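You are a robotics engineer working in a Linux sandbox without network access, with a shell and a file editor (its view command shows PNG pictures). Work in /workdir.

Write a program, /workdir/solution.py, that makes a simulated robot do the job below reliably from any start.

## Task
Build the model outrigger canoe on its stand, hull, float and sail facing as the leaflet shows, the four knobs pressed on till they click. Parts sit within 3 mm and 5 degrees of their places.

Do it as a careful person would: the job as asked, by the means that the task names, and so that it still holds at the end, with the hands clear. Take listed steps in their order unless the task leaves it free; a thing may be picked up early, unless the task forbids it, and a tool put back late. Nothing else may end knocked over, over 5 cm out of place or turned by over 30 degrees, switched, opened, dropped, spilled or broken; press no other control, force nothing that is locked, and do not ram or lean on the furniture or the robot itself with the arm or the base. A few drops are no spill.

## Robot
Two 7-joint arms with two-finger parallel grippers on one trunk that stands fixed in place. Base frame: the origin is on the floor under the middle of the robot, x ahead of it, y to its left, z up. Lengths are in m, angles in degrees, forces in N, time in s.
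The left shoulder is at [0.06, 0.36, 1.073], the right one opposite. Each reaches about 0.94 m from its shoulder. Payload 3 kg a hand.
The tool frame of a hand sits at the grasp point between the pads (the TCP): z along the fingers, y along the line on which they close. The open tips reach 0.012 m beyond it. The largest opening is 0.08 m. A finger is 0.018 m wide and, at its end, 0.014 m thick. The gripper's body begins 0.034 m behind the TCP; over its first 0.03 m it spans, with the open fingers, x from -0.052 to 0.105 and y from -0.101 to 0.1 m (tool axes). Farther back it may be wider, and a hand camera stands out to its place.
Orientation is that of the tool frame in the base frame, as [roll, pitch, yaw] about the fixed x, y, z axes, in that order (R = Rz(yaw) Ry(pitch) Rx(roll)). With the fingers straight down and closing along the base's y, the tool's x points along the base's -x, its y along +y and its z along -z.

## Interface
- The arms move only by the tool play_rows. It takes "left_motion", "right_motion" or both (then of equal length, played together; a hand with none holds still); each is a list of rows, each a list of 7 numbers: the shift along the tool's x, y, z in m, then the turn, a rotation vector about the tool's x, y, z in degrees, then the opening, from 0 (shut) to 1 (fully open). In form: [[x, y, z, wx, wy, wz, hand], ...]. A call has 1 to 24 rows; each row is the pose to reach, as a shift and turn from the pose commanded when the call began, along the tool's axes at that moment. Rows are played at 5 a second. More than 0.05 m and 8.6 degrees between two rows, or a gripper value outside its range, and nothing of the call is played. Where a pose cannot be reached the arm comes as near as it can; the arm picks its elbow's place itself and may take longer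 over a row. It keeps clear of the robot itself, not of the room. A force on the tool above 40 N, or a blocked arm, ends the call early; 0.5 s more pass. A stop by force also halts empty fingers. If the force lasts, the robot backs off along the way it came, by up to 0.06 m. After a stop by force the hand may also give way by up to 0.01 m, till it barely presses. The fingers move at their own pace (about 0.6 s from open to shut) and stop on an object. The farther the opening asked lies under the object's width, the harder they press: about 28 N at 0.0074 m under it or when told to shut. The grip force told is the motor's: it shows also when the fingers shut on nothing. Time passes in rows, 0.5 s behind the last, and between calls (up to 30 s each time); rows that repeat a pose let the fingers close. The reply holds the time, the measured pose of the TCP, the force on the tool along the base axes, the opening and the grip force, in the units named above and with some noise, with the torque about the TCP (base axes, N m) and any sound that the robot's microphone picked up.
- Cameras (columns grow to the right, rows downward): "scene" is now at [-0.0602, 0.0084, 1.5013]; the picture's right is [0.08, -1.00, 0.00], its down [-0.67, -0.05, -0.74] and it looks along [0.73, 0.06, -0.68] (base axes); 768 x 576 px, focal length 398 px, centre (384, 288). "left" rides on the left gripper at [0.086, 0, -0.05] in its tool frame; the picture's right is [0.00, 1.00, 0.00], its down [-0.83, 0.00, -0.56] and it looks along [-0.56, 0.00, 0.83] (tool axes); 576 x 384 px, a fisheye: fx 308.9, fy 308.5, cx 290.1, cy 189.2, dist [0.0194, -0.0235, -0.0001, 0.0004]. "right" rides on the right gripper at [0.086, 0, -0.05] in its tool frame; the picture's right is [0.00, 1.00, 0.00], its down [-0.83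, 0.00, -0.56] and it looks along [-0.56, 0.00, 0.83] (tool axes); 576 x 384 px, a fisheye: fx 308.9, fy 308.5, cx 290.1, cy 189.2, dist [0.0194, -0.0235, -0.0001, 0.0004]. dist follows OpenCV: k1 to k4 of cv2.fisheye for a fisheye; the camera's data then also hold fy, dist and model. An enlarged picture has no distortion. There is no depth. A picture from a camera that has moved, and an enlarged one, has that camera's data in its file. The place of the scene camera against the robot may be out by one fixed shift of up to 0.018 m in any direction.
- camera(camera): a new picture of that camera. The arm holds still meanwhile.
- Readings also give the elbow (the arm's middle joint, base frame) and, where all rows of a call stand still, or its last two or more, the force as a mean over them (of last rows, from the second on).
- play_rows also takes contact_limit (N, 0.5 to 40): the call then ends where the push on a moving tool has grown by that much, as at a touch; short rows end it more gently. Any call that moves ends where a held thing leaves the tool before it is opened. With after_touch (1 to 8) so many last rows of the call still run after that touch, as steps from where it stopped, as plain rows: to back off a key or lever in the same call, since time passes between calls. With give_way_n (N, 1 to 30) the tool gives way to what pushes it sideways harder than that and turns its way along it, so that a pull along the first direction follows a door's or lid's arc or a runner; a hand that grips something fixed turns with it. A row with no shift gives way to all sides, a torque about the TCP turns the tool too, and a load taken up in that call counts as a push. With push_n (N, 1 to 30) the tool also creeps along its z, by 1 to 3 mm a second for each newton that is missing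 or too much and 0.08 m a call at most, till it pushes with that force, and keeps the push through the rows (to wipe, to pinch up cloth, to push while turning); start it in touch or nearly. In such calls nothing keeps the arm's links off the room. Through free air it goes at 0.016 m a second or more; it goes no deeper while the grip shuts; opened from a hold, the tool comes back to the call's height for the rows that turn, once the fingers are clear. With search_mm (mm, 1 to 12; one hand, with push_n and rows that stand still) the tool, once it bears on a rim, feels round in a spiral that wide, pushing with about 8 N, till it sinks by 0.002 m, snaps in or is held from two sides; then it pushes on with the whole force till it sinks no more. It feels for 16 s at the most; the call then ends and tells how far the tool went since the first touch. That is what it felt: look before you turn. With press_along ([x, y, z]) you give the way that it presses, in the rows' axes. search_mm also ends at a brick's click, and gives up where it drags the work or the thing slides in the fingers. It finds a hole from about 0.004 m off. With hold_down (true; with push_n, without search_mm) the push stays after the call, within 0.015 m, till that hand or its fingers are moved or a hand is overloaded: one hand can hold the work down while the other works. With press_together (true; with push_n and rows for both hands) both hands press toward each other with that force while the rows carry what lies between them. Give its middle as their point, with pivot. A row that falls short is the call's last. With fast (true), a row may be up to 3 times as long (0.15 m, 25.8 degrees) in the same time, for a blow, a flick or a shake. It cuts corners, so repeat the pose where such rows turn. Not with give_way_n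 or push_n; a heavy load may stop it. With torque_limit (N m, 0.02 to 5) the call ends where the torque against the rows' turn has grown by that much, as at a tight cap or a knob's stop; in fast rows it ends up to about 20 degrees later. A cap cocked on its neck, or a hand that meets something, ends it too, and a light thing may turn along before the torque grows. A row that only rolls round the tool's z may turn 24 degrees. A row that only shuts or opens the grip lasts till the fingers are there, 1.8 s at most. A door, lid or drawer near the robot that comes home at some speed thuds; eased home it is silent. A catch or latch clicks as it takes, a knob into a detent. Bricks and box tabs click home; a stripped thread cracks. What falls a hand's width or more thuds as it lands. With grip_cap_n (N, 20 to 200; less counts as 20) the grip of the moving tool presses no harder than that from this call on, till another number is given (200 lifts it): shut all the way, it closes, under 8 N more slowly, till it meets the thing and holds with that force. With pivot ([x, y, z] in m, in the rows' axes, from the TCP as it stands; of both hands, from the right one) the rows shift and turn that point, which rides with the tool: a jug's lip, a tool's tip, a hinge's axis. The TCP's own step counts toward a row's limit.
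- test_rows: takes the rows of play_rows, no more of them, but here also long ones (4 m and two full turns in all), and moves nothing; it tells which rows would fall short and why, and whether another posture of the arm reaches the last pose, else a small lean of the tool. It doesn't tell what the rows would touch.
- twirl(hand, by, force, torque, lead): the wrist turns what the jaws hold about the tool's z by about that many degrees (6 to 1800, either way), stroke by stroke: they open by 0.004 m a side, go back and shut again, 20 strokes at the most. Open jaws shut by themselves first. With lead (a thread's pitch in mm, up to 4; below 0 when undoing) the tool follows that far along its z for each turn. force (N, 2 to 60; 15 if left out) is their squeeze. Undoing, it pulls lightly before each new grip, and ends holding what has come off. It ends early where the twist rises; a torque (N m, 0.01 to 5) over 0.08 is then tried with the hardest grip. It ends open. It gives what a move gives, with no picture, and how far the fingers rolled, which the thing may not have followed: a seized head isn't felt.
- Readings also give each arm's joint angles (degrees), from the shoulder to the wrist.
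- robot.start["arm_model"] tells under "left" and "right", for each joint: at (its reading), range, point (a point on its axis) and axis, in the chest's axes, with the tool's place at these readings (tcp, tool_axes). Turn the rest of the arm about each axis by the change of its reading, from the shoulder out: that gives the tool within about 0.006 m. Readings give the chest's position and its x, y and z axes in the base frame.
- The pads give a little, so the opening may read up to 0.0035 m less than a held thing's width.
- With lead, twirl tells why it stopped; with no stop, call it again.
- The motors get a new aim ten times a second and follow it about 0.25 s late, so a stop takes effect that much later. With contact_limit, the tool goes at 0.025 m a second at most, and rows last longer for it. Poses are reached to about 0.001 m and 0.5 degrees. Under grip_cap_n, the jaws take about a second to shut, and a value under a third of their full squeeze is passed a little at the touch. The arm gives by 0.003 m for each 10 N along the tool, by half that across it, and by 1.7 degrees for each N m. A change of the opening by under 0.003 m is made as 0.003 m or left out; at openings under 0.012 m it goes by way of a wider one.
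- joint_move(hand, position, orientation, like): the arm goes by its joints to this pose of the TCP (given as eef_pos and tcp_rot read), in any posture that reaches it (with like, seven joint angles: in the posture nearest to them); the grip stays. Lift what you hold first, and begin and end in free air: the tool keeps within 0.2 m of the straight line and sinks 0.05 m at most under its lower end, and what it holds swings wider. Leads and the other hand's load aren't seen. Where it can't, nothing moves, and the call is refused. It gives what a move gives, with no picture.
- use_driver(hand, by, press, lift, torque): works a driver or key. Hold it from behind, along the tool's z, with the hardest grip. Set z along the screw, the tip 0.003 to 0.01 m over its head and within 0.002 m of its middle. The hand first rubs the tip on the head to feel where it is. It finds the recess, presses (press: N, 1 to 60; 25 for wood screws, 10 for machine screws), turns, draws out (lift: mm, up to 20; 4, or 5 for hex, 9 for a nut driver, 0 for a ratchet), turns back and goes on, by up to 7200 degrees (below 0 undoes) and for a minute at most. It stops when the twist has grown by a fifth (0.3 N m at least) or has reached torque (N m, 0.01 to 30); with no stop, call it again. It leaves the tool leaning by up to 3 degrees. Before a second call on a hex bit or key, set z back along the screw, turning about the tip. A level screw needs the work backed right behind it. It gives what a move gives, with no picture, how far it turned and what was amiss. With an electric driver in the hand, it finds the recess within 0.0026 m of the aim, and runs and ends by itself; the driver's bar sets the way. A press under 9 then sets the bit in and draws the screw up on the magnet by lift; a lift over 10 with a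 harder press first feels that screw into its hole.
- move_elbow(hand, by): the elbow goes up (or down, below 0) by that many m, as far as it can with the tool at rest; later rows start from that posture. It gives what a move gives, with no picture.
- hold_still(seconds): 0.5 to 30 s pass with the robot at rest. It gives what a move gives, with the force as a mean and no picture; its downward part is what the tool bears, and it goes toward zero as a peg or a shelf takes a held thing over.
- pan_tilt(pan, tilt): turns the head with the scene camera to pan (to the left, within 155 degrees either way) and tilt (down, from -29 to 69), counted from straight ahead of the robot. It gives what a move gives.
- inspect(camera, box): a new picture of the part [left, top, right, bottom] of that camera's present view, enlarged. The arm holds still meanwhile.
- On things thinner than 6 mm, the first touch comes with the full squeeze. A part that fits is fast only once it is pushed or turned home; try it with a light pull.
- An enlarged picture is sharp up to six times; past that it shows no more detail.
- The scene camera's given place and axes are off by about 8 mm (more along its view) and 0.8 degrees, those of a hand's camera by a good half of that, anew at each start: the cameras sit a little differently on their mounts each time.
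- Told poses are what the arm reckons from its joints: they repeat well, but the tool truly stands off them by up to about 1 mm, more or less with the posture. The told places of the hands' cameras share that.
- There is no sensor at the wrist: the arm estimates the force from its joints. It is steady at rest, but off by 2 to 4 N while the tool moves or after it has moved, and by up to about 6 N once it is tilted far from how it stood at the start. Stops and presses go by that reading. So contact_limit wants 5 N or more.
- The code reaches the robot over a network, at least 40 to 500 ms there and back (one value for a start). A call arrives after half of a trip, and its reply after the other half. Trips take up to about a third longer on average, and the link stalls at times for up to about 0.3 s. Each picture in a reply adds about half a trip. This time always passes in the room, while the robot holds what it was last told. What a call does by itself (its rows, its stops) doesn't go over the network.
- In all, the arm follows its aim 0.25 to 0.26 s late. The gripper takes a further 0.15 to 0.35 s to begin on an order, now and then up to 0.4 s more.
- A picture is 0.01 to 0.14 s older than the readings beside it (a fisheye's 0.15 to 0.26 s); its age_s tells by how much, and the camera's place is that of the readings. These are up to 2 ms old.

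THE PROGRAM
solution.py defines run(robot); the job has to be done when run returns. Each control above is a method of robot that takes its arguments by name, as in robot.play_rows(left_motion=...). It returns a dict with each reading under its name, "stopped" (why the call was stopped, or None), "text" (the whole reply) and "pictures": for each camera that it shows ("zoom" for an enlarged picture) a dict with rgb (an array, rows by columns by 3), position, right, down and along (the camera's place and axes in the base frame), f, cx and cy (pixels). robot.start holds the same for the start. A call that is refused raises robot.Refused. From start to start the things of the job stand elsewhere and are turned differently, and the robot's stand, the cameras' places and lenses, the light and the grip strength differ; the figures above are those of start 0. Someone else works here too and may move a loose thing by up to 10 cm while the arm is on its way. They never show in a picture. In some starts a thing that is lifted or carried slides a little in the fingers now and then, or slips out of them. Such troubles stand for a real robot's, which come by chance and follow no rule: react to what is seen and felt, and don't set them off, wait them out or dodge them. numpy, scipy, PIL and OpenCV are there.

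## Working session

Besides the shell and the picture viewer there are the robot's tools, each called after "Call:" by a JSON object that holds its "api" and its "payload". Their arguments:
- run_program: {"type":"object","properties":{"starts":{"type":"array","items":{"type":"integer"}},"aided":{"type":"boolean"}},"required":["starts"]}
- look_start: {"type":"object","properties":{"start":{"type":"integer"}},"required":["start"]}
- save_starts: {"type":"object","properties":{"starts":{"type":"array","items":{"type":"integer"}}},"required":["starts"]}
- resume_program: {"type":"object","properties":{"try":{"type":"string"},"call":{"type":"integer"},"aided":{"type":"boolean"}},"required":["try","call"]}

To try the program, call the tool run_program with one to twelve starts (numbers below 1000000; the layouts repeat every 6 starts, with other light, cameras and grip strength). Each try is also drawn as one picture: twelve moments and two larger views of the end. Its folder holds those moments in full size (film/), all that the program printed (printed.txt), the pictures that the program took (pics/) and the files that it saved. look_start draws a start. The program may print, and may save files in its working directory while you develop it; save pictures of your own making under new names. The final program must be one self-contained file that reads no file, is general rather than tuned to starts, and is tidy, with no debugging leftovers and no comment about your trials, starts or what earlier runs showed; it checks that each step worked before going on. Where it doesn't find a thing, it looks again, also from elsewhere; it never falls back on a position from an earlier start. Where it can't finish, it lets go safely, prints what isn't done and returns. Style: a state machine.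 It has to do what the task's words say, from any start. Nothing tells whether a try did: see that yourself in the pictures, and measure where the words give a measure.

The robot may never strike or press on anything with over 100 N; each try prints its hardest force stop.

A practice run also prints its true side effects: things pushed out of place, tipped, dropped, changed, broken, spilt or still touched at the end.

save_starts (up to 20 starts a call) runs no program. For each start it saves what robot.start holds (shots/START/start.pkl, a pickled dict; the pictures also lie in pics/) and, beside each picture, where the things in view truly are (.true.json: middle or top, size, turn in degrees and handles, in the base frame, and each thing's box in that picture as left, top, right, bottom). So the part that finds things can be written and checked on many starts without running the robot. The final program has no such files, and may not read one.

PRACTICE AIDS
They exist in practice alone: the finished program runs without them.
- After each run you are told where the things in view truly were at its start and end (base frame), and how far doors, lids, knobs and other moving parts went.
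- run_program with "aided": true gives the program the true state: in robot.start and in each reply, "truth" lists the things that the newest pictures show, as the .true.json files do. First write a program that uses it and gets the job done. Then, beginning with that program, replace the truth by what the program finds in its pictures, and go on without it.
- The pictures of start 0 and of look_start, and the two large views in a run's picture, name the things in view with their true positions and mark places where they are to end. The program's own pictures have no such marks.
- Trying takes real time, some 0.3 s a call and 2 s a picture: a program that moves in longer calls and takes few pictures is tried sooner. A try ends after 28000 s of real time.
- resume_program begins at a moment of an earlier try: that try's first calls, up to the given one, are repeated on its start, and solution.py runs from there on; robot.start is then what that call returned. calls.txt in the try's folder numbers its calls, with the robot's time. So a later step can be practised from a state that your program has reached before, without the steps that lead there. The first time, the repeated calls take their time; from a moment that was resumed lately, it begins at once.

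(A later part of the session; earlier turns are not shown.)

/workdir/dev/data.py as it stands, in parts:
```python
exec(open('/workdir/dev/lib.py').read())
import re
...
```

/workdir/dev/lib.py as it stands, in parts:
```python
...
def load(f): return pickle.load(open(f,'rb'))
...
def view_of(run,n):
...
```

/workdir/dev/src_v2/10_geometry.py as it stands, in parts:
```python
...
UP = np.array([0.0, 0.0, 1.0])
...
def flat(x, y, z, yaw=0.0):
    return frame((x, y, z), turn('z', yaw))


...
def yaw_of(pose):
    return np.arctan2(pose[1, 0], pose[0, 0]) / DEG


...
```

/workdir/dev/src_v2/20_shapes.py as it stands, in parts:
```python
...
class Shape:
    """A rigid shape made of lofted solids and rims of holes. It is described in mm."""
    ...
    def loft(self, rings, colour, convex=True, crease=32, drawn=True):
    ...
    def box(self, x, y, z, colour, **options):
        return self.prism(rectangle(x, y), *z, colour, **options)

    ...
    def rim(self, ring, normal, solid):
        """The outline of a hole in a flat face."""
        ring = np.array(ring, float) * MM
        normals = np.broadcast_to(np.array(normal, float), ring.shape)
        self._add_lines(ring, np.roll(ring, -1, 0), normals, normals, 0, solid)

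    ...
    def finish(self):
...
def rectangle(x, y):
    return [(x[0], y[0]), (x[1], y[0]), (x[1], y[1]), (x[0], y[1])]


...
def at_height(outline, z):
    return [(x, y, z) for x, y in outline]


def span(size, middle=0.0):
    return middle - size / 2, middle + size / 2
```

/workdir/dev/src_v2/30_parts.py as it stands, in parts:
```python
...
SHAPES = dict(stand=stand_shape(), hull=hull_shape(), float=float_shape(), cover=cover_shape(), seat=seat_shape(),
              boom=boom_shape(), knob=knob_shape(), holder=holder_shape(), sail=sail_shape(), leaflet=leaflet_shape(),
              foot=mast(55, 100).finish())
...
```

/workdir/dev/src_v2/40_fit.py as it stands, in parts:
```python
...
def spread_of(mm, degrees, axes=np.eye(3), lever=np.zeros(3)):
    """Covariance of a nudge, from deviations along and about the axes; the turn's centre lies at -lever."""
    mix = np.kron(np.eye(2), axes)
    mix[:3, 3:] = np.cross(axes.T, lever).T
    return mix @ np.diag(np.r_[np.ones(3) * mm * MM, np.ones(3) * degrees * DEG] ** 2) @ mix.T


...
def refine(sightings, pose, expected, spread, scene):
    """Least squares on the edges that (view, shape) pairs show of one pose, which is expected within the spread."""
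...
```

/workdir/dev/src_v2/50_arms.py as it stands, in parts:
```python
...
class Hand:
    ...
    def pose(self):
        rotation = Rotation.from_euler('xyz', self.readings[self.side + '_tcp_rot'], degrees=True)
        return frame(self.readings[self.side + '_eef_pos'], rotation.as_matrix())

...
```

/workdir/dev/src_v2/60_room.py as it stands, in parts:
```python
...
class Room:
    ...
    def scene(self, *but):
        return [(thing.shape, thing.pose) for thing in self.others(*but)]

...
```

```bash
cd /workdir; ls runs | tail -12; ls dev; cat dev/lib.py dev/show.py dev/ed.py; for s in 25 26 27; do echo == $s; grep -E "SAY" runs/035_start$s/log.txt | head; done; grep -h MISS runs/035_start*/log.txt | grep -E "knob|hull" | head -70
```

```text
032_start18
032_start19
032_start20
032_start21
032_start22
032_start23
035_start24
035_start25
035_start26
035_start27
035_start28
035_start29
ba.py
ba2.pkl
ba2.py
ba_state.pkl
base.py
build.py
col.pkl
colours.pkl
data.py
ed.py
explore_common.py
fingerba.pkl
fingerba.py
fingercal.pkl
fingercal.py
hooks.py
kin.py
l.sh
lib.py
mont.py
old_fit.py
old_shapes.py
oldlib.py
pmodels.py
rect.py
show.py
sim.py
src_v1
src_v2
t_load.py
t_survey.py
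x.py
x_motion.py
x_motion2.py
x_motion3.py
import pickle, glob, os, sys, time
from PIL import Image
def _load(*names):
    for n in names:
        exec(compile(open(n).read(),n,'exec'),globals())
def load(f): return pickle.load(open(f,'rb'))
_load(*sorted(glob.glob('/workdir/src/*.py')))
np.set_printoptions(precision=3,suppress=True,linewidth=200,floatmode="maxprec")
def draw(view,scene,k=1,im=None,col=(0,255,0)):
    if im is None: im=cv2.resize(view.rgb,None,fx=k,fy=k,interpolation=cv2.INTER_CUBIC)
    for pr in scene:
        o=Outline(view,pr[0],pr[1],[q for q in scene if q is not pr],spacing=4)
        for u,v in (o.pixels+0.5)*k-0.5: cv2.circle(im,(int(round(u*16)),int(round(v*16))),10,col,-1,cv2.LINE_AA,4)
    return im
def grid(ims,cols,f='/workdir/pics/m.png'):
    w=max(i.shape[1] for i in ims); h=max(i.shape[0] for i in ims)
    W=np.zeros((h*((len(ims)+cols-1)//cols),w*cols,3),np.uint8)
    for k,i in enumerate(ims): W[(k//cols)*h:(k//cols)*h+i.shape[0],(k%cols)*w:(k%cols)*w+i.shape[1]]=i
    Image.fromarray(W).save(f)
def told_pose(picture):
    axes = np.column_stack([picture['right'], picture['down'], picture['along']])
    return frame(picture['position'], Rotation.from_matrix(axes).as_matrix())
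def tcp_of(p):
    h='left' if p['name'][0]=='l' else 'right'; r=p['read']
    return frame(r[h+'_eef_pos'],Rotation.from_euler('xyz',r[h+'_tcp_rot'],degrees=True).as_matrix()), r[h+'_grip_width']
NOM=frame((0.086,0,-0.0507),Rotation.from_matrix(np.c_[[0,1,0],[-.8273,0,-.5618],[-.5618,0,.8273]]).as_matrix())
def mmdeg(d): return d*[1e3,1e3,1e3,1/DEG,1/DEG,1/DEG]
import json
KIND={'canoe stand':'stand','canoe hull':'hull','outrigger float':'float','canoe sail':'sail','deck cover':'cover','canoe seat':'seat','cross boom':'boom','boom knob':'knob','mast holder':'holder','leaflet':'leaflet'}
def truth(s):
    out={}
    for f in glob.glob(f'/workdir/shots/{s}/pics/*.true.json'):
        for t in json.load(open(f))['things']:
            k=KIND.get(t['name'])
            if k and t['centre'][0]<1.12: out[(k,tuple(t['centre']))]=t
    res=[]
    for (k,c),t in out.items():
        m=SHAPES[k].middle*[1,1,0]
        p=flat(c[0],c[1],0.74,t['yaw'])@frame(-m)
        if k=='sail':
            h=[u for (kk,_),u in out.items() if kk=='holder']; p=flat(*h[0]['centre'][:2],0.7475,t['yaw']) if h else raised(p,0.0075)
        res.append((k,p))
    return res
def cover_shape_(w):
    cov=Shape(); s=w*500
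    for e in(-1,1):
        cov.box((-12,12),sorted((e*(s-2),e*(s+17))),(-9,12),'x'); cov.prism([(-13,e*(s+5)),(13,e*(s+5)),(13,e*(s+30)),(-13,e*(s+30))],-36,-6,'x')
    cov.box((-25,25),(-101,101),(-100,-32),'x'); return cov.finish()
def view_of(run,n):
    d=load(glob.glob(f'/workdir/runs/{run}*')[0]+f'/v{n:03d}.pkl')
    v=View(dict(rgb=cv2.imdecode(d['png'],1),f=d['f'],cx=d['cx'],cy=d['cy']),d['pose'],[(gripper_cover(d['width']),d['tcp'])]); v.d=d; v.fits=[]
    if d.get('balance'): v.balance=d['balance']
    elif n in(5,6): v.balance=table_tint(v)
    elif n>6:
        key=(run,d['side'])
        if key not in _BAL: _BAL[key]=view_of(run,5 if d['side']=='left' else 6).balance
        v.balance=_BAL[key]
    return v
_BAL={}
def table_tint(v): return v.tint_at(np.array([(x,y,0.74) for x in np.arange(.56,.95,.01) for y in np.arange(-.5,.65,.01)]))
class _R:
    class Refused(Exception): pass
def job_from(path):
    snap=load(glob.glob(path)[0]); r=_R(); r.start=dict(snap['start'],pictures=snap['lens'],**snap['readings'])
    src=open('/workdir/dev/hooks.py').read(); i=src.index('def _restore'); j=src.index('_RESUME=None'); exec(src[i:j],globals())
    job=Job(r); _restore(job,snap); return job
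"""show.py cols run:n run:rn ...  -> pics/m.png (r = raw)"""
import sys,glob,numpy as np,pickle,cv2
from PIL import Image,ImageDraw
cols=int(sys.argv[1]); ims=[]; run=None
for a in sys.argv[2:]:
    if ':' in a: run,a=a.split(':')
    d=glob.glob(f'/workdir/runs/{run.replace("/","_start")}*')[0]
    if a.startswith('r'): im=Image.fromarray(cv2.imdecode(pickle.load(open(f'{d}/v{int(a[1:]):03d}.pkl','rb'))['png'],1))
    else: im=Image.open(f'{d}/v{int(a):03d}.jpg')
    im=im.resize((576,576*im.height//im.width),Image.BICUBIC); ImageDraw.Draw(im).text((4,4),f'{run}:{a}',fill=(255,255,0)); ims.append(im)
W=Image.new('RGB',(576*cols,576*((len(ims)+cols-1)//cols)))
for k,i in enumerate(ims): W.paste(i,(k%cols*576,k//cols*576))
if W.width>1400: W=W.resize((1400,W.height*1400//W.width),Image.LANCZOS)
W.save('/workdir/pics/m.png')
def sub(f,a,b):
    s=open(f).read(); assert s.count(a)==1,(f,a,s.count(a)); open(f,'w').write(s.replace(a,b))
def between(f,a,b,new):
    s=open(f).read(); i=s.index(a); j=s.index(b,i) if b else len(s); open(f,'w').write(s[:i]+new+s[j:])
G,SH,PA,FI,AR,RO,SI,JO=['/workdir/src/'+n+'.py' for n in('10_geometry','20_shapes','30_parts','40_fit','50_arms','60_room','70_sight','80_job')]
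== 25
SAY Trouble: the knob left the right hand
SAY Trouble: the float left the left hand
SAY Trouble: no float is in sight
SAY Trouble: no float is in sight
SAY Not done: float, bow cover, stern cover, bow seat, stern seat, bow boom, stern boom, bow knob of the hull, stern knob of the hull, bow knob of the float, stern knob of the float, sail
== 26
SAY Trouble: the fingers shut on 20 mm, not on the float
SAY Trouble: the fingers shut on 20 mm, not on the float
SAY Trouble: the fingers shut on 20 mm, not on the float
SAY Not done: hull, float, bow cover, stern cover, bow seat, stern seat, bow boom, stern boom, bow knob of the hull, stern knob of the hull, bow knob of the float, stern knob of the float, sail
== 27
SAY Trouble: the seat is not where it was
SAY Trouble: the seat is not where it was
SAY Trouble: the seat is not where it was
SAY Not done: stern seat, bow boom, stern boom, bow knob of the hull, stern knob of the hull, bow knob of the float, stern knob of the float, sail
   MISS hull align enter probe 0 [0.07 0.39 8.42]
   MISS hull enter seat probe 0 [0.07 0.3  1.04]
   MISS knob align enter probe 0 [ 0.08  0.29 10.91]
   MISS knob enter seat probe 0 [-0.37  0.1   4.08]
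   MISS knob align enter probe 0 [-0.15 -0.57 10.32]
   MISS knob enter seat probe 0 [-0.37  0.13  4.23]
   MISS knob align enter probe 0 [-0.17 -0.46 11.06]
   MISS knob enter seat probe 0 [-0.56 -0.26  4.17]
   MISS knob align enter probe 0 [ 0.31  0.44 10.4 ]
   MISS knob enter seat probe 0 [-0.92  0.05  4.84]
   MISS hull align enter probe 0 [-0.34  0.21  9.15]
   MISS hull enter seat probe 0 [-0.52 -0.09 -0.02]
   MISS hull align enter probe 0 [-0.45 -0.31  9.83]
   MISS hull enter seat probe 0 [ 0.04 -1.05  0.84]
   MISS hull align enter probe 0 [-0.44  0.27  8.83]
   MISS hull enter align probe 1 [ 0.01  0.41 12.03]
   MISS hull align enter probe 1 [-0.36  0.37  8.12]
   MISS hull enter seat probe 1 [-0.38  0.1   1.14]
   MISS knob align enter probe 0 [-0.11 -0.   10.13]
   MISS knob enter seat probe 0 [-0.67  0.17  3.88]
   MISS knob align enter probe 0 [-0.17 -0.34 10.29]
   MISS knob enter seat probe 0 [-0.62  0.26  4.18]
   MISS knob align enter probe 0 [ 0.42 -0.36 10.24]
   MISS knob enter align probe 1 [-0.08 -0.28 16.46]
   MISS knob align enter probe 1 [-0.22 -0.02 10.33]
   MISS knob enter align probe 2 [-0.15  0.32 15.42]
   MISS knob align enter probe 2 [ 1.24 -0.21 10.33]
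   MISS knob enter align probe 3 [ 0.93  0.06 15.6 ]
   MISS knob align enter probe 3 [-1.01  0.04 10.68]
   MISS knob enter seat probe 3 [-0.89  0.13  4.31]
   MISS knob align enter probe 0 [ 0.52  0.05 10.52]
   MISS knob enter align probe 1 [-0.26  0.32 16.39]
   MISS knob align enter probe 1 [-0.44 -0.3  10.31]
   MISS knob enter seat probe 1 [-0.92  0.35  4.74]
   MISS hull align enter probe 0 [-0.29 -0.28  9.19]
   MISS hull enter seat probe 0 [-0.1  -0.18  0.43]
   MISS knob align enter probe 0 [ 0.22 -0.01 10.86]
   MISS knob enter seat probe 0 [-0.66 -0.03  4.2 ]
   MISS knob align enter probe 0 [ 0.22  0.17 10.81]
   MISS knob enter seat probe 0 [-0.66  0.23  3.84]
   MISS knob align enter probe 0 [-0.34 -0.36 10.56]
   MISS knob enter seat probe 0 [-1.06 -0.19  3.7 ]
   MISS knob align enter probe 0 [ 0.37  0.04 10.95]
   MISS knob enter align probe 1 [-0.09  0.89 14.87]
   MISS knob align enter probe 1 [-0.12 -0.42 10.66]
   MISS knob enter seat probe 1 [-0.56  0.24  4.11]
```

```bash
cd /workdir; f=$(grep -l "knob enter align probe 3" runs/035_start*/log.txt); echo $f; n=$(grep -n "knob enter align probe 1" $f | head -1 | cut -d: -f1); sed -n "$((n-32)),$((n+85))p" $f | cut -c1-190
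```

```text
runs/035_start28/log.txt
c415 605.3 play_rows r 2  [ 734.7 -108.3  754.3] yaw 153 F [ 0.5 -0.4  0.5] w 15.0 g 31 j3 2 j7 -137 ey -0.26 
c416 606.5 play_rows r 3  [ 735.  -108.3  774. ] yaw 153 F [ 0.4 -0.4 -0.6] w 15.0 g 31 j3 2 j7 -137 ey -0.26 
c417 view 100 right f=283
   fit knob q 0.92 p 0.92 c 1.00 n 31 d [ 0.41 -0.17 -0.29 -0.23 -0.63  0.  ] at [ 734.7 -108.3  759.3] 93.3 [-0.2  0.6]
== bring bow knob of the float (call 417, 111s cpu)
c418 610.8 play_rows r 12  [644.8 -94.2 900.5] yaw 139 F [ 1.3 -0.9  0.8] w 15.0 g 31 j3 1 j7 -122 ey -0.27 
c419 614.0 play_rows r 13  [585.6  -2.8 880.7] yaw 51 F [ 0.7  0.  -0.7] w 15.0 g 31 j3 -14 j7 -29 ey -0.22 
c420 615.6 play_rows r 5  [569.7  19.4 856. ] yaw 30 F [ 1.  -0.8 -0.1] w 15.0 g 31 j3 -20 j7 -4 ey -0.18 
c421 616.9 joint_move r   [569.8  20.2 855.6] yaw 30 F [ 0.9 -1.3 -0.2] w 15.0 g 31 j3 0 j7 9 ey -0.23 
c422 view 101 right f=275
   fit knob q 0.79 p 0.79 c 0.98 n 32 d [-0.29 -0.17  0.04 -0.37  0.71 -0.03] at [569.7  20.2 841. ] -30.4 [1.2 0.5]
   fit knob q 0.80 p 0.80 c 0.95 n 32 d [-0.59 -0.25  0.15 -0.34  1.01 -0.14] at [569.4  20.1 841.1] -30.5 [1.5 0.5]
   fit float q 0.74 p 0.76 c 0.98 n 170 d [ 0.69  1.19  0.44  0.16 -0.07 -0.  ] at [572.1  78.6 756.4] -90.7 [-0.1 -0.2]
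== align bow knob of the float (call 422, 113s cpu)
c423 618.8 play_rows r 3  [570.3  20.4 840.5] yaw 29 F [ 0.7 -0.4 -0.6] w 15.0 g 31 j3 -0 j7 10 ey -0.22 
c424 view 102 right f=265
   fit knob q 0.77 p 0.78 c 0.95 n 31 d [-0.23  0.06  0.2   0.24 -0.27 -0.04] at [570.4  20.6 826.1] -30.9 [-0.5 -0.2]
   fit knob q 0.77 p 0.77 c 0.96 n 32 d [-0.55 -0.02  0.34  0.55 -0.21 -0.35] at [570.1  20.5 826.2] -31.2 [-0.5 -0.5]
   fit float q 0.73 p 0.78 c 0.99 n 182 d [ 0.   -1.01  1.1  -0.13 -0.19  0.14] at [572.1  77.6 757.1] -90.6 [-0.2  0.1]
c425 621.3 play_rows r 6  [571.8  19.5 837.9] yaw 29 F [ 1.5 -0.3 -0.5] w 15.0 g 31 j3 -0 j7 10 ey -0.22 
   MISS knob align enter probe 0 [ 0.42 -0.36 10.24]
== enter bow knob of the float (call 425, 114s cpu)
c426 622.6 play_rows r 4  [572.5  19.1 835.4] yaw 29 F [ 1.  -2.   6.1] w 15.0 g 31 j3 -0 j7 10 ey -0.22 
c427 view 103 right f=265
   fit knob q 0.78 p 0.78 c 0.95 n 32 d [ 0.21  0.18 -0.03  0.38 -0.5  -0.04] at [572.8  19.5 820.9] -30.9 [-1.2 -0.7]
   fit knob q 0.78 p 0.79 c 0.95 n 32 d [ 0.24  0.27 -0.02  0.68 -0.8  -0.13] at [572.9  19.6 821. ] -31.0 [-1.5 -1. ]
   fit float q 0.71 p 0.76 c 0.97 n 182 d [ 0.3  -0.52  0.44  0.01  0.11 -0.01] at [572.4  77.1 756.4] -90.6 [ 0.1 -0. ]
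c428 624.5 play_rows r 3  [571.7  19.2 843.5] yaw 29 F [ 1.1  0.4 -0.4] w 15.0 g 31 j3 -0 j7 10 ey -0.22 
c429 view 104 right f=264
   fit knob q 0.77 p 0.77 c 0.98 n 31 d [-0.17 -0.18 -0.02 -0.12  0.42 -0.04] at [571.8  19.4 829. ] -31.0 [-0.6 -0.5]
   fit knob q 0.77 p 0.77 c 0.99 n 31 d [-0.53 -0.18  0.11  0.38  0.87 -0.12] at [571.5  19.4 829.1] -31.1 [-0.2 -1. ]
   fit float q 0.72 p 0.74 c 0.97 n 181 d [ 0.07  0.31  0.34 -0.22 -0.22  0.08] at [572.5  77.4 756.3] -90.5 [-0.2  0.2]
   MISS knob enter align probe 1 [-0.08 -0.28 16.46]
== align bow knob of the float (call 429, 115s cpu)
c430 625.9 play_rows r 1  [571.6  19.3 840.4] yaw 30 F [ 1.  -0.4  0.1] w 15.0 g 31 j3 -0 j7 10 ey -0.22 
c431 view 105 right f=265
   fit knob q 0.76 p 0.76 c 0.98 n 31 d [-0.05  0.06  0.12  0.24 -0.53  0.  ] at [571.6  19.4 826. ] -30.4 [-0.8 -0.2]
   fit knob q 0.77 p 0.78 c 0.98 n 32 d [-0.06  0.01  0.19  0.2  -1.09 -0.1 ] at [571.6  19.3 826.1] -30.5 [-1.3 -0.1]
   fit float q 0.72 p 0.75 c 0.97 n 181 d [ 0.04  0.43  1.35 -0.05 -0.16  0.1 ] at [572.5  77.9 757.4] -90.4 [-0.2  0. ]
c432 628.3 play_rows r 6  [572.2  20.5 839. ] yaw 30 F [ 0.  -1.  -0.3] w 15.0 g 31 j3 -0 j7 10 ey -0.22 
c433 630.1 play_rows r 6  [572.1  19.2 837.9] yaw 30 F [ 0.2  0.  -0.9] w 15.0 g 31 j3 -0 j7 10 ey -0.22 
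c434 631.8 play_rows r 6  [571.8  19.7 838.1] yaw 30 F [ 0.5  0.  -1.5] w 15.0 g 31 j3 -0 j7 10 ey -0.22 
   MISS knob align enter probe 1 [-0.22 -0.02 10.33]
== enter bow knob of the float (call 434, 115s cpu)
c435 633.2 play_rows r 4  [572.4  20.  835.4] yaw 30 F [ 0.6 -2.1  7. ] w 15.0 g 31 j3 -0 j7 10 ey -0.22 
c436 view 106 right f=265
   fit knob q 0.76 p 0.76 c 0.90 n 32 d [ 0.2   0.1  -0.13 -0.1   0.43 -0.06] at [572.6  20.2 820.9] -30.6 [-0.5 -0.2]
   fit knob q 0.75 p 0.76 c 0.90 n 32 d [ 0.27  0.26 -0.22  0.15  1.04 -0.33] at [572.7  20.4 820.8] -30.8 [ 0.1 -0.4]
   fit float q 0.72 p 0.76 c 0.99 n 179 d [-0.28 -0.26  0.6  -0.01  0.11 -0.04] at [572.3  77.6 756.6] -90.5 [0.1 0. ]
c437 635.0 play_rows r 3  [571.6  19.8 843. ] yaw 30 F [ 0.7 -0.5 -0.1] w 15.0 g 31 j3 -0 j7 10 ey -0.22 
c438 view 107 right f=265
   fit knob q 0.78 p 0.79 c 0.96 n 32 d [-0.12 -0.08  0.05 -0.02  0.07 -0.03] at [571.6  19.9 828.6] -30.6 [-0.2 -0. ]
   fit knob q 0.78 p 0.79 c 0.96 n 32 d [-0.23 -0.15  0.09 -0.09  0.05 -0.2 ] at [571.5  19.8 828.6] -30.8 [-0.2  0.1]
   fit float q 0.72 p 0.76 c 0.97 n 181 d [ 0.36 -0.06  1.   -0.14 -0.2  -0.03] at [572.6  77.5 757. ] -90.5 [-0.2  0.1]
   MISS knob enter align probe 2 [-0.15  0.32 15.42]
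== align bow knob of the float (call 438, 117s cpu)
c439 636.4 play_rows r 1  [572.3  20.1 841.7] yaw 30 F [ 1.2  0.4 -0.2] w 15.0 g 31 j3 -0 j7 10 ey -0.22 
c440 view 108 right f=265
   fit knob q 0.78 p 0.78 c 0.99 n 31 d [ 0.    0.04  0.    0.22 -0.41 -0.02] at [572.4  20.2 827.3] -30.6 [-0.7 -0.3]
   fit knob q 0.78 p 0.79 c 0.98 n 31 d [ 0.11  0.03  0.04  0.5  -0.97 -0.15] at [572.5  20.2 827.3] -30.8 [-1.3 -0.6]
   fit float q 0.73 p 0.76 c 0.97 n 184 d [-0.37  0.02  0.19 -0.24 -0.32 -0.06] at [572.2  77.6 756.2] -90.6 [-0.3  0.2]
c441 638.8 play_rows r 6  [572.5  20.1 837.2] yaw 30 F [ 1.1 -0.4 -0.3] w 15.0 g 31 j3 -0 j7 10 ey -0.22 
   MISS knob align enter probe 2 [ 1.24 -0.21 10.33]
== enter bow knob of the float (call 441, 117s cpu)
c442 640.2 play_rows r 4  [573.3  20.2 835.4] yaw 30 F [ 0.4 -2.3  9. ] w 15.0 g 31 j3 -0 j7 10 ey -0.22 
c443 view 109 right f=265
   fit knob q 0.79 p 0.79 c 0.95 n 31 d [ 0.11  0.06 -0.06 -0.06  0.22 -0.05] at [573.5  20.4 820.9] -30.7 [-0.6 -0.3]
   fit knob q 0.79 p 0.80 c 0.94 n 32 d [ 0.21  0.17 -0.14  0.01  0.49 -0.29] at [573.6  20.5 820.8] -30.9 [-0.4 -0.4]
   fit float q 0.71 p 0.75 c 0.97 n 182 d [ 0.44 -0.08  0.47 -0.02  0.14  0.13] at [572.7  77.5 756.5] -90.4 [0.1 0. ]
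c444 642.2 play_rows r 4  [572.6  19.9 843. ] yaw 30 F [ 1.3 -0.4 -0.5] w 15.0 g 31 j3 0 j7 10 ey -0.22 
c445 view 110 right f=265
   fit knob q 0.82 p 0.82 c 0.98 n 30 d [ 0.06 -0.03  0.01 -0.05  0.01 -0.01] at [572.8  20.1 828.5] -30.7 [-0.4 -0.1]
   fit float q 0.73 p 0.77 c 0.97 n 181 d [-0.03 -0.16  0.69 -0.22 -0.21 -0.01] at [572.7  77.3 756.7] -90.4 [-0.2  0.2]
   MISS knob enter align probe 3 [ 0.93  0.06 15.6 ]
== align bow knob of the float (call 445, 118s cpu)
c446 643.6 play_rows r 1  [571.5  19.1 841.4] yaw 30 F [ 1.8  0.2 -0.2] w 15.0 g 31 j3 -0 j7 10 ey -0.22 
c447 view 111 right f=265
   fit knob q 0.79 p 0.80 c 0.93 n 32 d [-0.12 -0.03  0.05  0.06 -0.01 -0.03] at [571.6  19.1 827. ] -30.7 [-0.6  0.3]
   fit knob q 0.79 p 0.80 c 0.91 n 32 d [-0.25 -0.05  0.12  0.25 -0.08 -0.19] at [571.5  19.1 827. ] -30.8 [-0.6  0.1]
   fit float q 0.72 p 0.76 c 0.99 n 180 d [ 0.33  0.37  1.1  -0.18 -0.24 -0.  ] at [573.   77.7 757.1] -90.4 [-0.2  0.2]
c448 646.1 play_rows r 6  [571.3  19.4 838.4] yaw 30 F [ 1.3  0.  -0.2] w 15.0 g 31 j3 -0 j7 10 ey -0.22 
   MISS knob align enter probe 3 [-1.01  0.04 10.68]
== enter bow knob of the float (call 448, 119s cpu)
c449 647.5 play_rows r 4  [571.4  19.4 831.7] yaw 30 F [ 1.5 -0.8 -0.1] w 15.0 g 31 j3 -0 j7 10 ey -0.22 
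c450 view 112 right f=265
   fit knob q 0.78 p 0.79 c 0.94 n 32 d [ 0.26  0.04 -0.13  0.05 -0.09 -0.01] at [571.8  19.4 817.1] -30.7 [-0.6  0.3]
   fit knob q 0.78 p 0.79 c 0.96 n 31 d [ 0.52  0.1  -0.22 -0.01 -0.34 -0.03] at [572.   19.5 817. ] -30.7 [-0.9  0.3]
   fit float q 0.71 p 0.77 c 0.99 n 182 d [-0.03 -0.1   0.63 -0.19 -0.05  0.15] at [573.   77.6 756.6] -90.3 [-0.   0.2]
   MISS knob enter seat probe 3 [-0.89  0.13  4.31]
== seat bow knob of the float (call 450, 120s cpu)
c451 649.2 play_rows r 2  [571.3  19.  829.3] yaw 30 F [ 1.5 -0.4 -0.2] w 15.0 g 31 j3 -0 j7 10 ey -0.22 
c452 650.5 play_rows r 2  [571.3  19.  829.4] yaw 30 F [ 1.6 -0.7  0.2] w 23.2 g 0 j3 -0 j7 10 ey -0.22 
c453 651.7 play_rows r 3  [571.2  19.1 849.6] yaw 30 F [ 2.2  0.4 -1. ] w 23.2 g 0 j3 -0 j7 10 ey -0.22 
== press bow knob of the float (call 453, 120s cpu)
c454 653.0 play_rows r 2  [571.2  19.1 849.5] yaw 30 F [ 1.7  0.  -1.1] w 0.0 g 24 j3 0 j7 10 ey -0.22 
c455 view 113 right f=331
   fit knob q 0.76 p 0.74 c 0.99 n 50 d [-1.24 -1.95  0.2  -0.08  0.26 -0.07] at [571.4  17.8 814.5] -30.4 [0.2 0.3]
c456 654.2 play_rows r 2  [572.8  20.6 844.9] yaw 30 F [ 1.2 -0.6 -0.3] w 0.0 g 24 j3 2 j7 7 ey -0.22 
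c457 654.9 play_rows r 1  [572.7  20.6 842.7] yaw 30 F [1.  0.1 0.1] w 0.0 g 24 j3 2 j7 7 ey -0.22 
c458 655.7 play_rows r 1  [572.8  20.5 841.6] yaw 30 F [ 0.7 -0.1  1.7] w 0.0 g 24 j3 2 j7 7 ey -0.22 
c459 656.4 play_rows r 1  [573.2  20.5 841.2] yaw 30 F [ 0.7 -1.   5.3] w 0.0 g 23 j3 2 j7 7 ey -0.22 
c460 657.2 play_rows r 1  [573.   20.2 840.9] yaw 30 F [ 0.9 -1.2  7.1] w 0.0 g 24 j3 2 j7 7 ey -0.22 
c461 657.9 play_rows r 1  [573.2  20.1 840.7] yaw 30 F [ 0.3 -2.2 10.6] w 0.0 g 24 j3 2 j7 7 ey -0.22 
c462 658.7 play_rows r 1  [573.1  20.8 839.7] yaw 30 F [ 0.5 -2.7 12.8] w 0.0 g 23 j3 2 j7 8 ey -0.22 heard: snap
c463 660.2 play_rows r 5  [572.3  20.4 844.4] yaw 30 F [ 0.8  0.  -0.8] w 0.0 g 24 j3 2 j7 7 ey -0.22 
c464 661.6 play_rows r 4  [572.7  20.5 874.9] yaw 30 F [ 2.5 -0.4 -0.6] w 0.0 g 24 j3 2 j7 7 ey -0.23 
== check bow knob of the float (call 464, 120s cpu)
c465 view 114 right f=398
   fit float q 0.84 p 0.84 c 0.98 n 123 d [-0.35 -0.26 -0.    0.    0.    0.22] at [572.6  77.3 756. ] -90.1 [ 0. -0.]
   fit knob q 0.83 p 0.83 c 0.99 n 54 d [-0.95 -0.61  2.01  0.   -0.37  0.02] at [571.6  18.7 814. ] -30.0 [-0.4 -0. ]
== choose bow knob of the float (call 465, 120s cpu)
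== pick stern knob of the float (call 465, 122s cpu)
c466 668.3 play_rows r 6  [ 670.8 -167.   889.9] yaw 60 F [1.1 0.  0.1] w 27.9 g 0 j3 8 j7 -46 ey -0.31 
c467 670.1 play_rows r 3  [ 671.6 -166.6  800.5] yaw 60 F [ 0.4  0.7 -0.1] w 27.9 g 0 j3 8 j7 -47 ey -0.31 
c468 view 115 right f=387
   fit knob q 0.94 p 0.94 c 1.00 n 51 d [-2.02 -0.51  0.   -0.   -0.    1.2 ] at [ 670.  -166.5  740. ] 91.3 [-0.  0.]
c469 671.5 play_rows r 1  [ 670.  -167.6  778.9] yaw 61 F [ 0.   0.  -0.4] w 27.9 g 0 j3 8 j7 -48 ey -0.31 
c470 view 116 right f=338
```

```bash
cd /workdir; python3 - <<'E'
import json,glob,re,numpy as np
for f in glob.glob('shots/1002/pics/*scene.true.json'):
    for t in json.load(open(f))['things']: print(t)
z={'hull':[],'float':[]}
for f in glob.glob('runs/035_start*/log.txt'):
    st=''
    for l in open(f):
        if l.startswith('=='): st=l.split()[1]+' '+l.split()[3]
        m=re.match(r'   fit (hull|float) .* at \[(.*?)\]',l)
        if m and st.split()[0] in('align','enter','bring') and st.split()[1] in('knob','boom','seat','cover'): z[m[1]].append(float(m[2].split()[2]))
for k in z: print(k,len(z[k]),np.mean(z[k]),np.std(z[k]))
E
ls runs/035_start24 | grep -v -E "^(v|s)[0-9]"
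```

```text
{'name': 'canoe stand', 'centre': [0.804, 0.091, 0.751], 'size': [0.26, 0.16, 0.023], 'yaw': -93.0, 'tilt': 0, 'foot_top_z': [0.74, 0.763], 'box': [337, 271, 427, 312]}
{'name': 'canoe hull', 'centre': [0.643, 0.061, 0.772], 'size': [0.37, 0.048, 0.064], 'yaw': -81.0, 'tilt': 0, 'foot_top_z': [0.74, 0.804], 'box': [321, 312, 459, 336]}
{'name': 'outrigger float', 'centre': [0.865, 0.279, 0.772], 'size': [0.25, 0.024, 0.064], 'yaw': 0.0, 'tilt': 0, 'foot_top_z': [0.74, 0.804], 'box': [318, 260, 333, 300]}
{'name': 'canoe sail', 'centre': [0.852, -0.254, 0.859], 'size': [0.129, 0.012, 0.225], 'yaw': 155.0, 'tilt': 2, 'foot_top_z': [0.745, 0.973], 'box': [490, 218, 516, 292]}
{'name': 'deck cover', 'centre': [0.826, 0.349, 0.763], 'size': [0.096, 0.042, 0.047], 'yaw': 163.0, 'tilt': 0, 'foot_top_z': [0.74, 0.787], 'box': [292, 272, 316, 292]}
{'name': 'canoe seat', 'centre': [0.606, 0.308, 0.749], 'size': [0.022, 0.048, 0.019], 'yaw': -85.0, 'tilt': 0, 'foot_top_z': [0.74, 0.759], 'box': [293, 327, 304, 342]}
{'name': 'cross boom', 'centre': [0.788, -0.094, 0.745], 'size': [0.145, 0.014, 0.01], 'yaw': -10.0, 'tilt': 0, 'foot_top_z': [0.74, 0.75], 'box': [439, 281, 450, 312]}
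{'name': 'deck cover', 'centre': [0.842, 0.443, 0.763], 'size': [0.096, 0.042, 0.047], 'yaw': 35.0, 'tilt': 0, 'foot_top_z': [0.74, 0.787], 'box': [267, 262, 287, 291]}
{'name': 'canoe seat', 'centre': [0.707, 0.399, 0.749], 'size': [0.022, 0.048, 0.019], 'yaw': -92.0, 'tilt': 0, 'foot_top_z': [0.74, 0.759], 'box': [270, 300, 283, 314]}
{'name': 'cross boom', 'centre': [0.809, -0.151, 0.745], 'size': [0.145, 0.014, 0.01], 'yaw': 2.0, 'tilt': 0, 'foot_top_z': [0.74, 0.75], 'box': [459, 277, 469, 311]}
{'name': 'boom knob', 'centre': [0.655, -0.194, 0.747], 'size': [0.016, 0.016, 0.015], 'yaw': 160.0, 'tilt': 0, 'foot_top_z': [0.74, 0.755], 'box': [481, 328, 487, 335]}
{'name': 'boom knob', 'centre': [0.641, -0.245, 0.747], 'size': [0.016, 0.016, 0.015], 'yaw': 145.0, 'tilt': 0, 'foot_top_z': [0.74, 0.755], 'box': [500, 333, 507, 340]}
{'name': 'boom knob', 'centre': [0.697, -0.166, 0.747], 'size': [0.016, 0.016, 0.015], 'yaw': 165.0, 'tilt': 0, 'foot_top_z': [0.74, 0.755], 'box': [469, 316, 475, 323]}
{'name': 'boom knob', 'centre': [0.706, -0.224, 0.747], 'size': [0.016, 0.016, 0.015], 'yaw': 162.0, 'tilt': 0, 'foot_top_z': [0.74, 0.755], 'box': [489, 315, 496, 322]}
hull 82 756.7439024390245 0.41381554774443224
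float 52 756.7769230769229 0.3434079120853829
calls.txt
film
film.png
log.txt
pics
printed.txt
solution.py
```

```bash
cd /workdir; cat > /tmp/a.py <<'E'
exec(open('/workdir/dev/lib.py').read())
import re
def stand(P,top):
    shape = Shape()
    shape.loft([at_height(rectangle(span(260 - bevel), span(160 - bevel)), z)
                for z, bevel in ((0, 0), (P - 1.5, 0), (P, 3.2))], 'grey', crease=50)
    for y, inner, outer in ((45.8, (103.2, 24.1), (112, 34.5)), (-50.2, (83, 21.7), (92, 32.7))):
        cradle = shape.box(span(outer[0]), span(outer[1], y), (P, top), 'grey')
        shape.rim(at_height(rectangle(span(inner[0]), span(inner[1], y)), top), UP, cradle)
    return shape.finish()
vs=[]
for s in (24,25,26,28,29,27):
    for f in sorted(glob.glob(f'runs/035_start{s}/v0[0-4]*.pkl')):
        d=load(f)
        for k,p,e in d['fits']:
            if k=='stand' and int(f[-7:-4])>6: vs.append((s,int(f[-7:-4]),p))
print(len(vs))
S={(P,t):stand(P,t) for P,t in((16,21.8),(16.5,22.3),(17,22.8),(17,22.3),(16,22.8),(17.5,23.3))}
R={k:[] for k in S}
for s,n,p in vs[::2]:
    v=view_of(f'035_start{s}',n); sc=[(SHAPES[k],q) for k,q,_ in v.d['things'] if k!='stand']
    for k,sh in S.items():
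        p0=flat(*p[:2,3],0.74,yaw_of(p))
        f=refine([(v,sh)],p0,p0,spread_of([2,2,.05],[.03,.03,1]),sc); g=refine([(v,sh)],f.pose,p0,spread_of([2,2,2],[.1,.1,1]),sc)
        R[k].append((f.quality,g.quality,g.pose[2,3]*1e3-740))
for k in S: print(k,np.mean(R[k],0),np.std(R[k],0))
E
python3 /tmp/a.py
```

```text
49
(16, 21.8) [ 0.646  0.672 -0.118] [0.063 0.057 0.621]
(16.5, 22.3) [ 0.647  0.674 -0.604] [0.072 0.058 0.617]
(17, 22.8) [ 0.621  0.679 -0.933] [0.086 0.043 0.857]
(17, 22.3) [ 0.649  0.684 -0.924] [0.073 0.047 0.605]
(16, 22.8) [ 0.597  0.619 -0.46 ] [0.094 0.081 0.659]
(17.5, 23.3) [ 0.591  0.677 -1.337] [0.094 0.047 0.92 ]
```

```bash
cd /workdir; for f in $(grep -l "left the" runs/*/log.txt); do echo $f; grep -B7 "SAY Trouble: the .* left the" $f | grep -v fit | cut -c1-150; done; cat runs/035_start25/printed.txt | tail -20 | cut -c1-300
```

```text
runs/017_start0/log.txt
runs/029_start12/log.txt
c88 145.7 play_rows l 3  [849.6 280.  782.8] yaw -0 F [-0.6  1.4 -0.1] w 22.4 g 44 j3 -3 j7 5 ey 0.32 
c89 view 30 left f=233
== bring float (call 89, 37s cpu)
c90 152.0 play_rows l 20  [603.2 159.6 892. ] yaw -55 F [-0.5 -0.3 -0.2] w 22.4 g 44 j3 9 j7 -32 ey 0.31 
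c91 154.2 play_rows l 10  [573.8  84.4 838.3] yaw -90 F [ 0.  -1.1  0.4] w 0.0 g 34 j3 13 j7 -55 ey 0.29 stopped in row 9 (left hand): the held thing 
SAY Trouble: the float left the left hand
runs/032_start18/log.txt
SAY Trouble: the foot of the mast is not seen
== recover sail (call 458, 112s cpu)
== put_down sail (call 458, 112s cpu)
c459 617.0 play_rows r 12  [ 663.   -75.2 1077.5] yaw 47 F [0.2 0.4 1.4] w 11.9 g 32 j3 -4 j7 -22 ey -0.27 
c460 620.2 play_rows r 13  [ 653.  -211.8 1100.6] yaw -40 F [-0.1  0.2  0.3] w 11.9 g 32 j3 -16 j7 52 ey -0.32 
c461 621.5 joint_move r  {'hand': 'right', 'position': [0.653, -0.2118, 1.1006], 'orientation': [-179.9, -0.4, 139.5], 'like': [13.952524887402165, 10
SAY Trouble: the sail left the right hand
runs/035_start25/log.txt
c29 57.5 play_rows r 2  [ 678.6 -153.4  765.4] yaw -2 F [-0.2 -0.6  1.4] w 28.1 g 0 j3 1 j7 22 ey -0.28 
c30 58.7 play_rows r 2  [ 678.6 -154.5  753. ] yaw -1 F [0.  0.6 1.3] w 28.1 g 0 j3 2 j7 21 ey -0.28 
c31 60.5 play_rows r 2  [ 678.5 -154.5  753. ] yaw -1 F [-0.1  0.5  1.3] w 15.2 g 27 j3 2 j7 21 ey -0.28 
c32 61.9 play_rows r 3  [ 678.4 -154.7  773.4] yaw -1 F [ 1.1 -0.3 -0.9] w 15.2 g 27 j3 2 j7 21 ey -0.28 
c33 view 9 right f=295
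== put_down hull (call 33, 23s cpu)
SAY Trouble: the knob left the right hand
--
c112 222.2 play_rows l 3  [797.2 268.3 781.2] yaw -1 F [ 0.4  0.4 -0.4] w 22.6 g 27 j3 10 j7 12 ey 0.34 
c113 view 26 left f=233
== bring float (call 113, 57s cpu)
c114 228.1 play_rows l 12  [672.5 206.  876.9] yaw -29 F [0.8 0.6 0.3] w 22.6 g 27 j3 17 j7 -6 ey 0.34 
c115 229.6 joint_move l   [672.9 206.1 876.9] yaw -29 F [ 0.5  0.  -1. ] w 22.6 g 27 j3 1 j7 -14 ey 0.31 
c116 232.8 play_rows l 12  [570.9  66.3 839.4] yaw -90 F [0.7 0.6 0.8] w 22.6 g 28 j3 13 j7 -51 ey 0.28 
SAY Trouble: the float left the left hand
Trouble: the knob left the right hand
Trouble: the float left the left hand
Trouble: no float is in sight
Trouble: no float is in sight
Not done: float, bow cover, stern cover, bow seat, stern seat, bow boom, stern boom, bow knob of the hull, stern knob of the hull, bow knob of the float, stern knob of the float, sail
```

```bash
cd /workdir; python3 dev/show.py 2 035/25:r27 r28 r25 r26; cat dev/data.py dev/t_survey.py dev/sim.py
```

```text
exec(open('/workdir/dev/lib.py').read())
import re
def carries(runs):
    """lists of (run, n, kind, in_tool) for each carry"""
    out=[]
    for d in runs:
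        run=os.path.basename(d); held={'l':False,'r':False}; cur=None
        for line in open(d+'/log.txt'):
            m=re.match(r'c\d+ \S+ play_rows (.).* w (\S+) g (\S+)',line)
            if m:
                h=float(m[2])>3 and float(m[3])>5
                if h and not held[m[1]]: cur=[]; out.append(cur)
                held[m[1]]=h
            m=re.match(r'c\d+ view (\d+) (.)',line)
            if m and held[m[2]]:
                v=load(f'{d}/v{int(m[1]):03d}.pkl')
                if v['fits'] and v['fits'][0][0]!='stand' and v['f']<1100: cur.append((run,int(m[1]),v['fits'][0][0],inverse(v['tcp'])@v['fits'][0][1]))
    return [c for c in out if c]
def scene_of(v,kind,pose):
    T=v.d['things']; i=min((i for i,t in enumerate(T) if t[0]==kind),key=lambda i:apart(T[i][1],pose)[0])
    return [(SHAPES[k],p) for j,(k,p,_) in enumerate(T) if j!=i]
def start_view(s,side,f=250):
    st=load(f'/workdir/shots/{s}/start.pkl'); p=st['pictures'][side]
    K=np.array([[p['f'],0,p['cx']-.5],[0,p['fy'],p['cy']-.5],[0,0,1]]); W,H=576,350
    Kn=np.array([[f,0,W/2-.5],[0,f,H/2-.5],[0,0,1.]])
    m=cv2.fisheye.initUndistortRectifyMap(K,np.array(p['dist']),np.eye(3),Kn,(W,H),cv2.CV_32FC1)
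    rgb=cv2.remap(np.ascontiguousarray(p['rgb']),*m,cv2.INTER_CUBIC,borderMode=cv2.BORDER_REPLICATE)
    tcp=frame(st[side+'_eef_pos'],Rotation.from_euler('xyz',st[side+'_tcp_rot'],degrees=True).as_matrix())
    v=View(dict(rgb=rgb,f=f,cx=W/2,cy=H/2),told_pose(p),[(gripper_cover(0.08),tcp)]); v.fits=[]; v.balance=table_tint(v)
    return v
def logs_of(v):
    L=np.log(cv2.GaussianBlur(v.rgb.astype(np.float32),(0,0),0.7)+6)
    return np.dstack([L[...,0]-L[...,1],L[...,1]-L[...,2],L.mean(2)])
exec(open('/workdir/dev/data.py').read())
def judge(name,vs,T):
    t0=time.time(); room=Room(); measure_table(room,vs); take_stock(room,vs); msg=[]; left=list(room.things)
    for k,p in T:
        c=[t for t in left if t.kind==k and np.linalg.norm(t.middle-carry(p,SHAPES[k].middle))<(0.03 if k in('leaflet','sail') else 0.015)]
        if not c: msg.append('MISS '+k); continue
        left.remove(c[0]); per=dict(seat=180,boom=180,holder=90,knob=1e-9).get(k,360); d=(yaw_of(c[0].pose)-yaw_of(p)+per/2)%per-per/2
        if abs(d)>6: msg.append(f'YAW {k} {d:.0f}')
    have={k for k,p in T}; msg+=['FALSE %s %s'%(t.kind,(t.middle*1e3).round()) for t in left if t.kind in have]
    print(name,'%.0fs'%(time.time()-t0),'%.3f %.3f %.3f'%(room.front,room.right,room.left),msg,flush=True)
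if sys.argv[1]=='runs':
    for d in sorted(sum((glob.glob(f'/workdir/runs/{r}*') for r in sys.argv[2:]),[])):
        run=os.path.basename(d); judge(run,[view_of(run,n) for n in(5,6)],truth(int(run.split('start')[1])%6))
else:
    for s in range(int(sys.argv[1]),int(sys.argv[2])): judge(s,[start_view(s,x) for x in('left','right')],truth(s))
"""sim.py first last [v]: planning-only runs on real (0-5) and jittered (>=100) layouts"""
exec(open('/workdir/dev/lib.py').read())
snap=load('/workdir/runs/023_start0/s0214_pick.pkl')
RANGES=dict(stand=[(812,88,-90,22,18,13)],hull=[(648,57,-90,32,32,11)],holder=[(808,-250,180,35,40,30)],float=[(865,272,0,90,10,6)],
 cover=[(850,350,180,85,15,35),(810,455,0,90,18,40)],seat=[(660,335,-90,65,45,35),(740,385,-90,90,60,40)],boom=[(815,-92,0,60,28,12),(820,-155,0,45,18,10)],
 knob=[(640,-200,0,65,60,180),(660,-220,0,65,70,180),(690,-140,0,80,85,180),(730,-220,0,80,80,180)])
def layout(s):
    if s<100:
        T=dict(); L=[Thing(k,p) for k,p in truth(s)]
        sail=[t for t in L if t.kind=='sail'][0]
        if not any(t.kind=='holder' for t in L):
            sail.pose=flat(0.861-0.059*.99,-0.255+0.009,0.7475,171); L.append(Thing('holder',raised(sail.pose,-0.0075)))
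        if not any(t.kind=='leaflet' for t in L): L.append(Thing('leaflet',flat(1.045,0.025,0.74,-90)))
        return L
    r=np.random.default_rng(s)
    L=[Thing('leaflet',flat(1.045,0.025,0.74,-90))]
    for k,rs in RANGES.items():
        for x,y,a,dx,dy,da in rs:
            for n in range(300):
                u=r.uniform(-1,1,3); p=flat((x+u[0]*dx)*MM,(y+u[1]*dy)*MM,0.74,a+u[2]*da)@frame(-SHAPES[k].middle*[1,1,0])
                new=[Thing(k,p)]+([Thing('sail',raised(p,0.0075))] if k=='holder' else [])
                if cKDTree(cloud_of([t for t in L if t.kind!='sail'])[:,:2]).query(new[0].cloud[:,:2])[0].min()>(0.018 if k not in('stand',) else 0.002): break
            else: return layout(s+100000)
            L+=new
    if s>=1000:  # somebody moves a thing
        for n in range(300):
            t=L[r.integers(len(L))]
            if t.kind in('leaflet','stand','holder','sail'): continue
            a=r.uniform(0,6.28); d=r.uniform(0.03,0.1); p=shifted(t.pose,(d*np.cos(a),d*np.sin(a),0)); c=Thing(t.kind,p).cloud
            if c[:,0].min()>0.54 and cKDTree(cloud_of([o for o in L if o is not t and o.kind!='sail'])[:,:2]).query(c[:,:2])[0].min()>0.015: t.pose=p; break
    return L
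class Robot:
    class Refused(Exception): pass
    def __init__(s): s.start=dict(snap['start'],pictures=snap['lens'],**snap['readings'])
def setpose(h,p):
    h.readings[h.side+'_eef_pos']=p[:3,3]; h.readings[h.side+'_tcp_rot']=Rotation.from_matrix(p[:3,:3]).as_euler('xyz',degrees=True)
    if h.load: h.load.thing.pose=p@h.load.in_tool
def play(self,poses,**o):
    if not self.arm.solve(np.array(poses))[1].all(): J.notes.append('IK!'+J.trace[-1])
    setpose(self,poses[-1]); w=self.opening
    if w==0 and self.load: w=self.load.width
    elif w==0 and getattr(J,'closing',None): w=J.closing-0.001; J.closing=None
    self.readings[self.side+'_grip_width']=w
    return dict(stopped=None,text='snap')
Hand.play=play; Hand.look=lambda *a,**k:None; Hand.calibrate=lambda s:None
Job.find=lambda s,v,t,sp:Fit(t.pose,sp); Job.find_load=Job.look_at_joint=lambda *a,**k:None
_ci=Job.close_in
def ci(s,t,p): s.closing=p.width; s.trace.append(f'[{p.hand.side[0]}{p.choice[1]//len(TILTS)}/{TILTS[p.choice[1]%len(TILTS)]}]'); return _ci(s,t,p)
Job.close_in=ci
def measure_table(room,views): room.front,room.right,room.left=0.525,-0.535,0.69
def take_stock(room,views): room.things+=[t for t in J.world if t not in room.things]
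def say(*w): J.notes.append(' '.join(map(str,w)))
_src=[n for n,f in vars(Job).items() if callable(f)]
def _wrap(n):
    f=getattr(Job,n)
    def w(s):
        if n in('pick','pick_aside','drag','recover','return_stand'): s.trace.append(n.replace('pick','p')+':'+(s.thing.kind if s.thing else ''))
        if n=='recover': s.troubles+=4
        return f(s)
    setattr(Job,n,w)
for n in _src[_src.index('calibrate'):]: _wrap(n)
def plot(L,f='/workdir/pics/m.png'):
    im=np.full((500,1100,3),255,np.uint8)
    for t in L:
        for p in t.cloud: cv2.circle(im,(int((0.55-p[1])*1000),int((1.0-p[0])*1000)),1,(int(min(255,(p[2]-.74)*2500)),100,0 if not t.step else 255),-1)
    Image.fromarray(im).save(f)
if __name__=='__main__':
  for s in range(int(sys.argv[1]),int(sys.argv[2])+1):
    J=Job(Robot()); J.world=layout(s); J.notes=[]; J.trace=['']; t0=time.time()
    for side,h in J.hands.items(): setpose(h,tool_pose(REST[side]))
    J.run(); ok='The canoe is built.' in J.notes
    print(s,'OK' if ok else 'FAIL',round(time.time()-t0),[n[:60] for n in dict.fromkeys(J.notes) if n!='The canoe is built.'],' '.join(J.trace) if len(sys.argv)>3 else [t for t in J.trace if t.startswith(('p_a','drag'))],flush=True)
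    if not ok and len(sys.argv)>3: plot(J.room.things)
```

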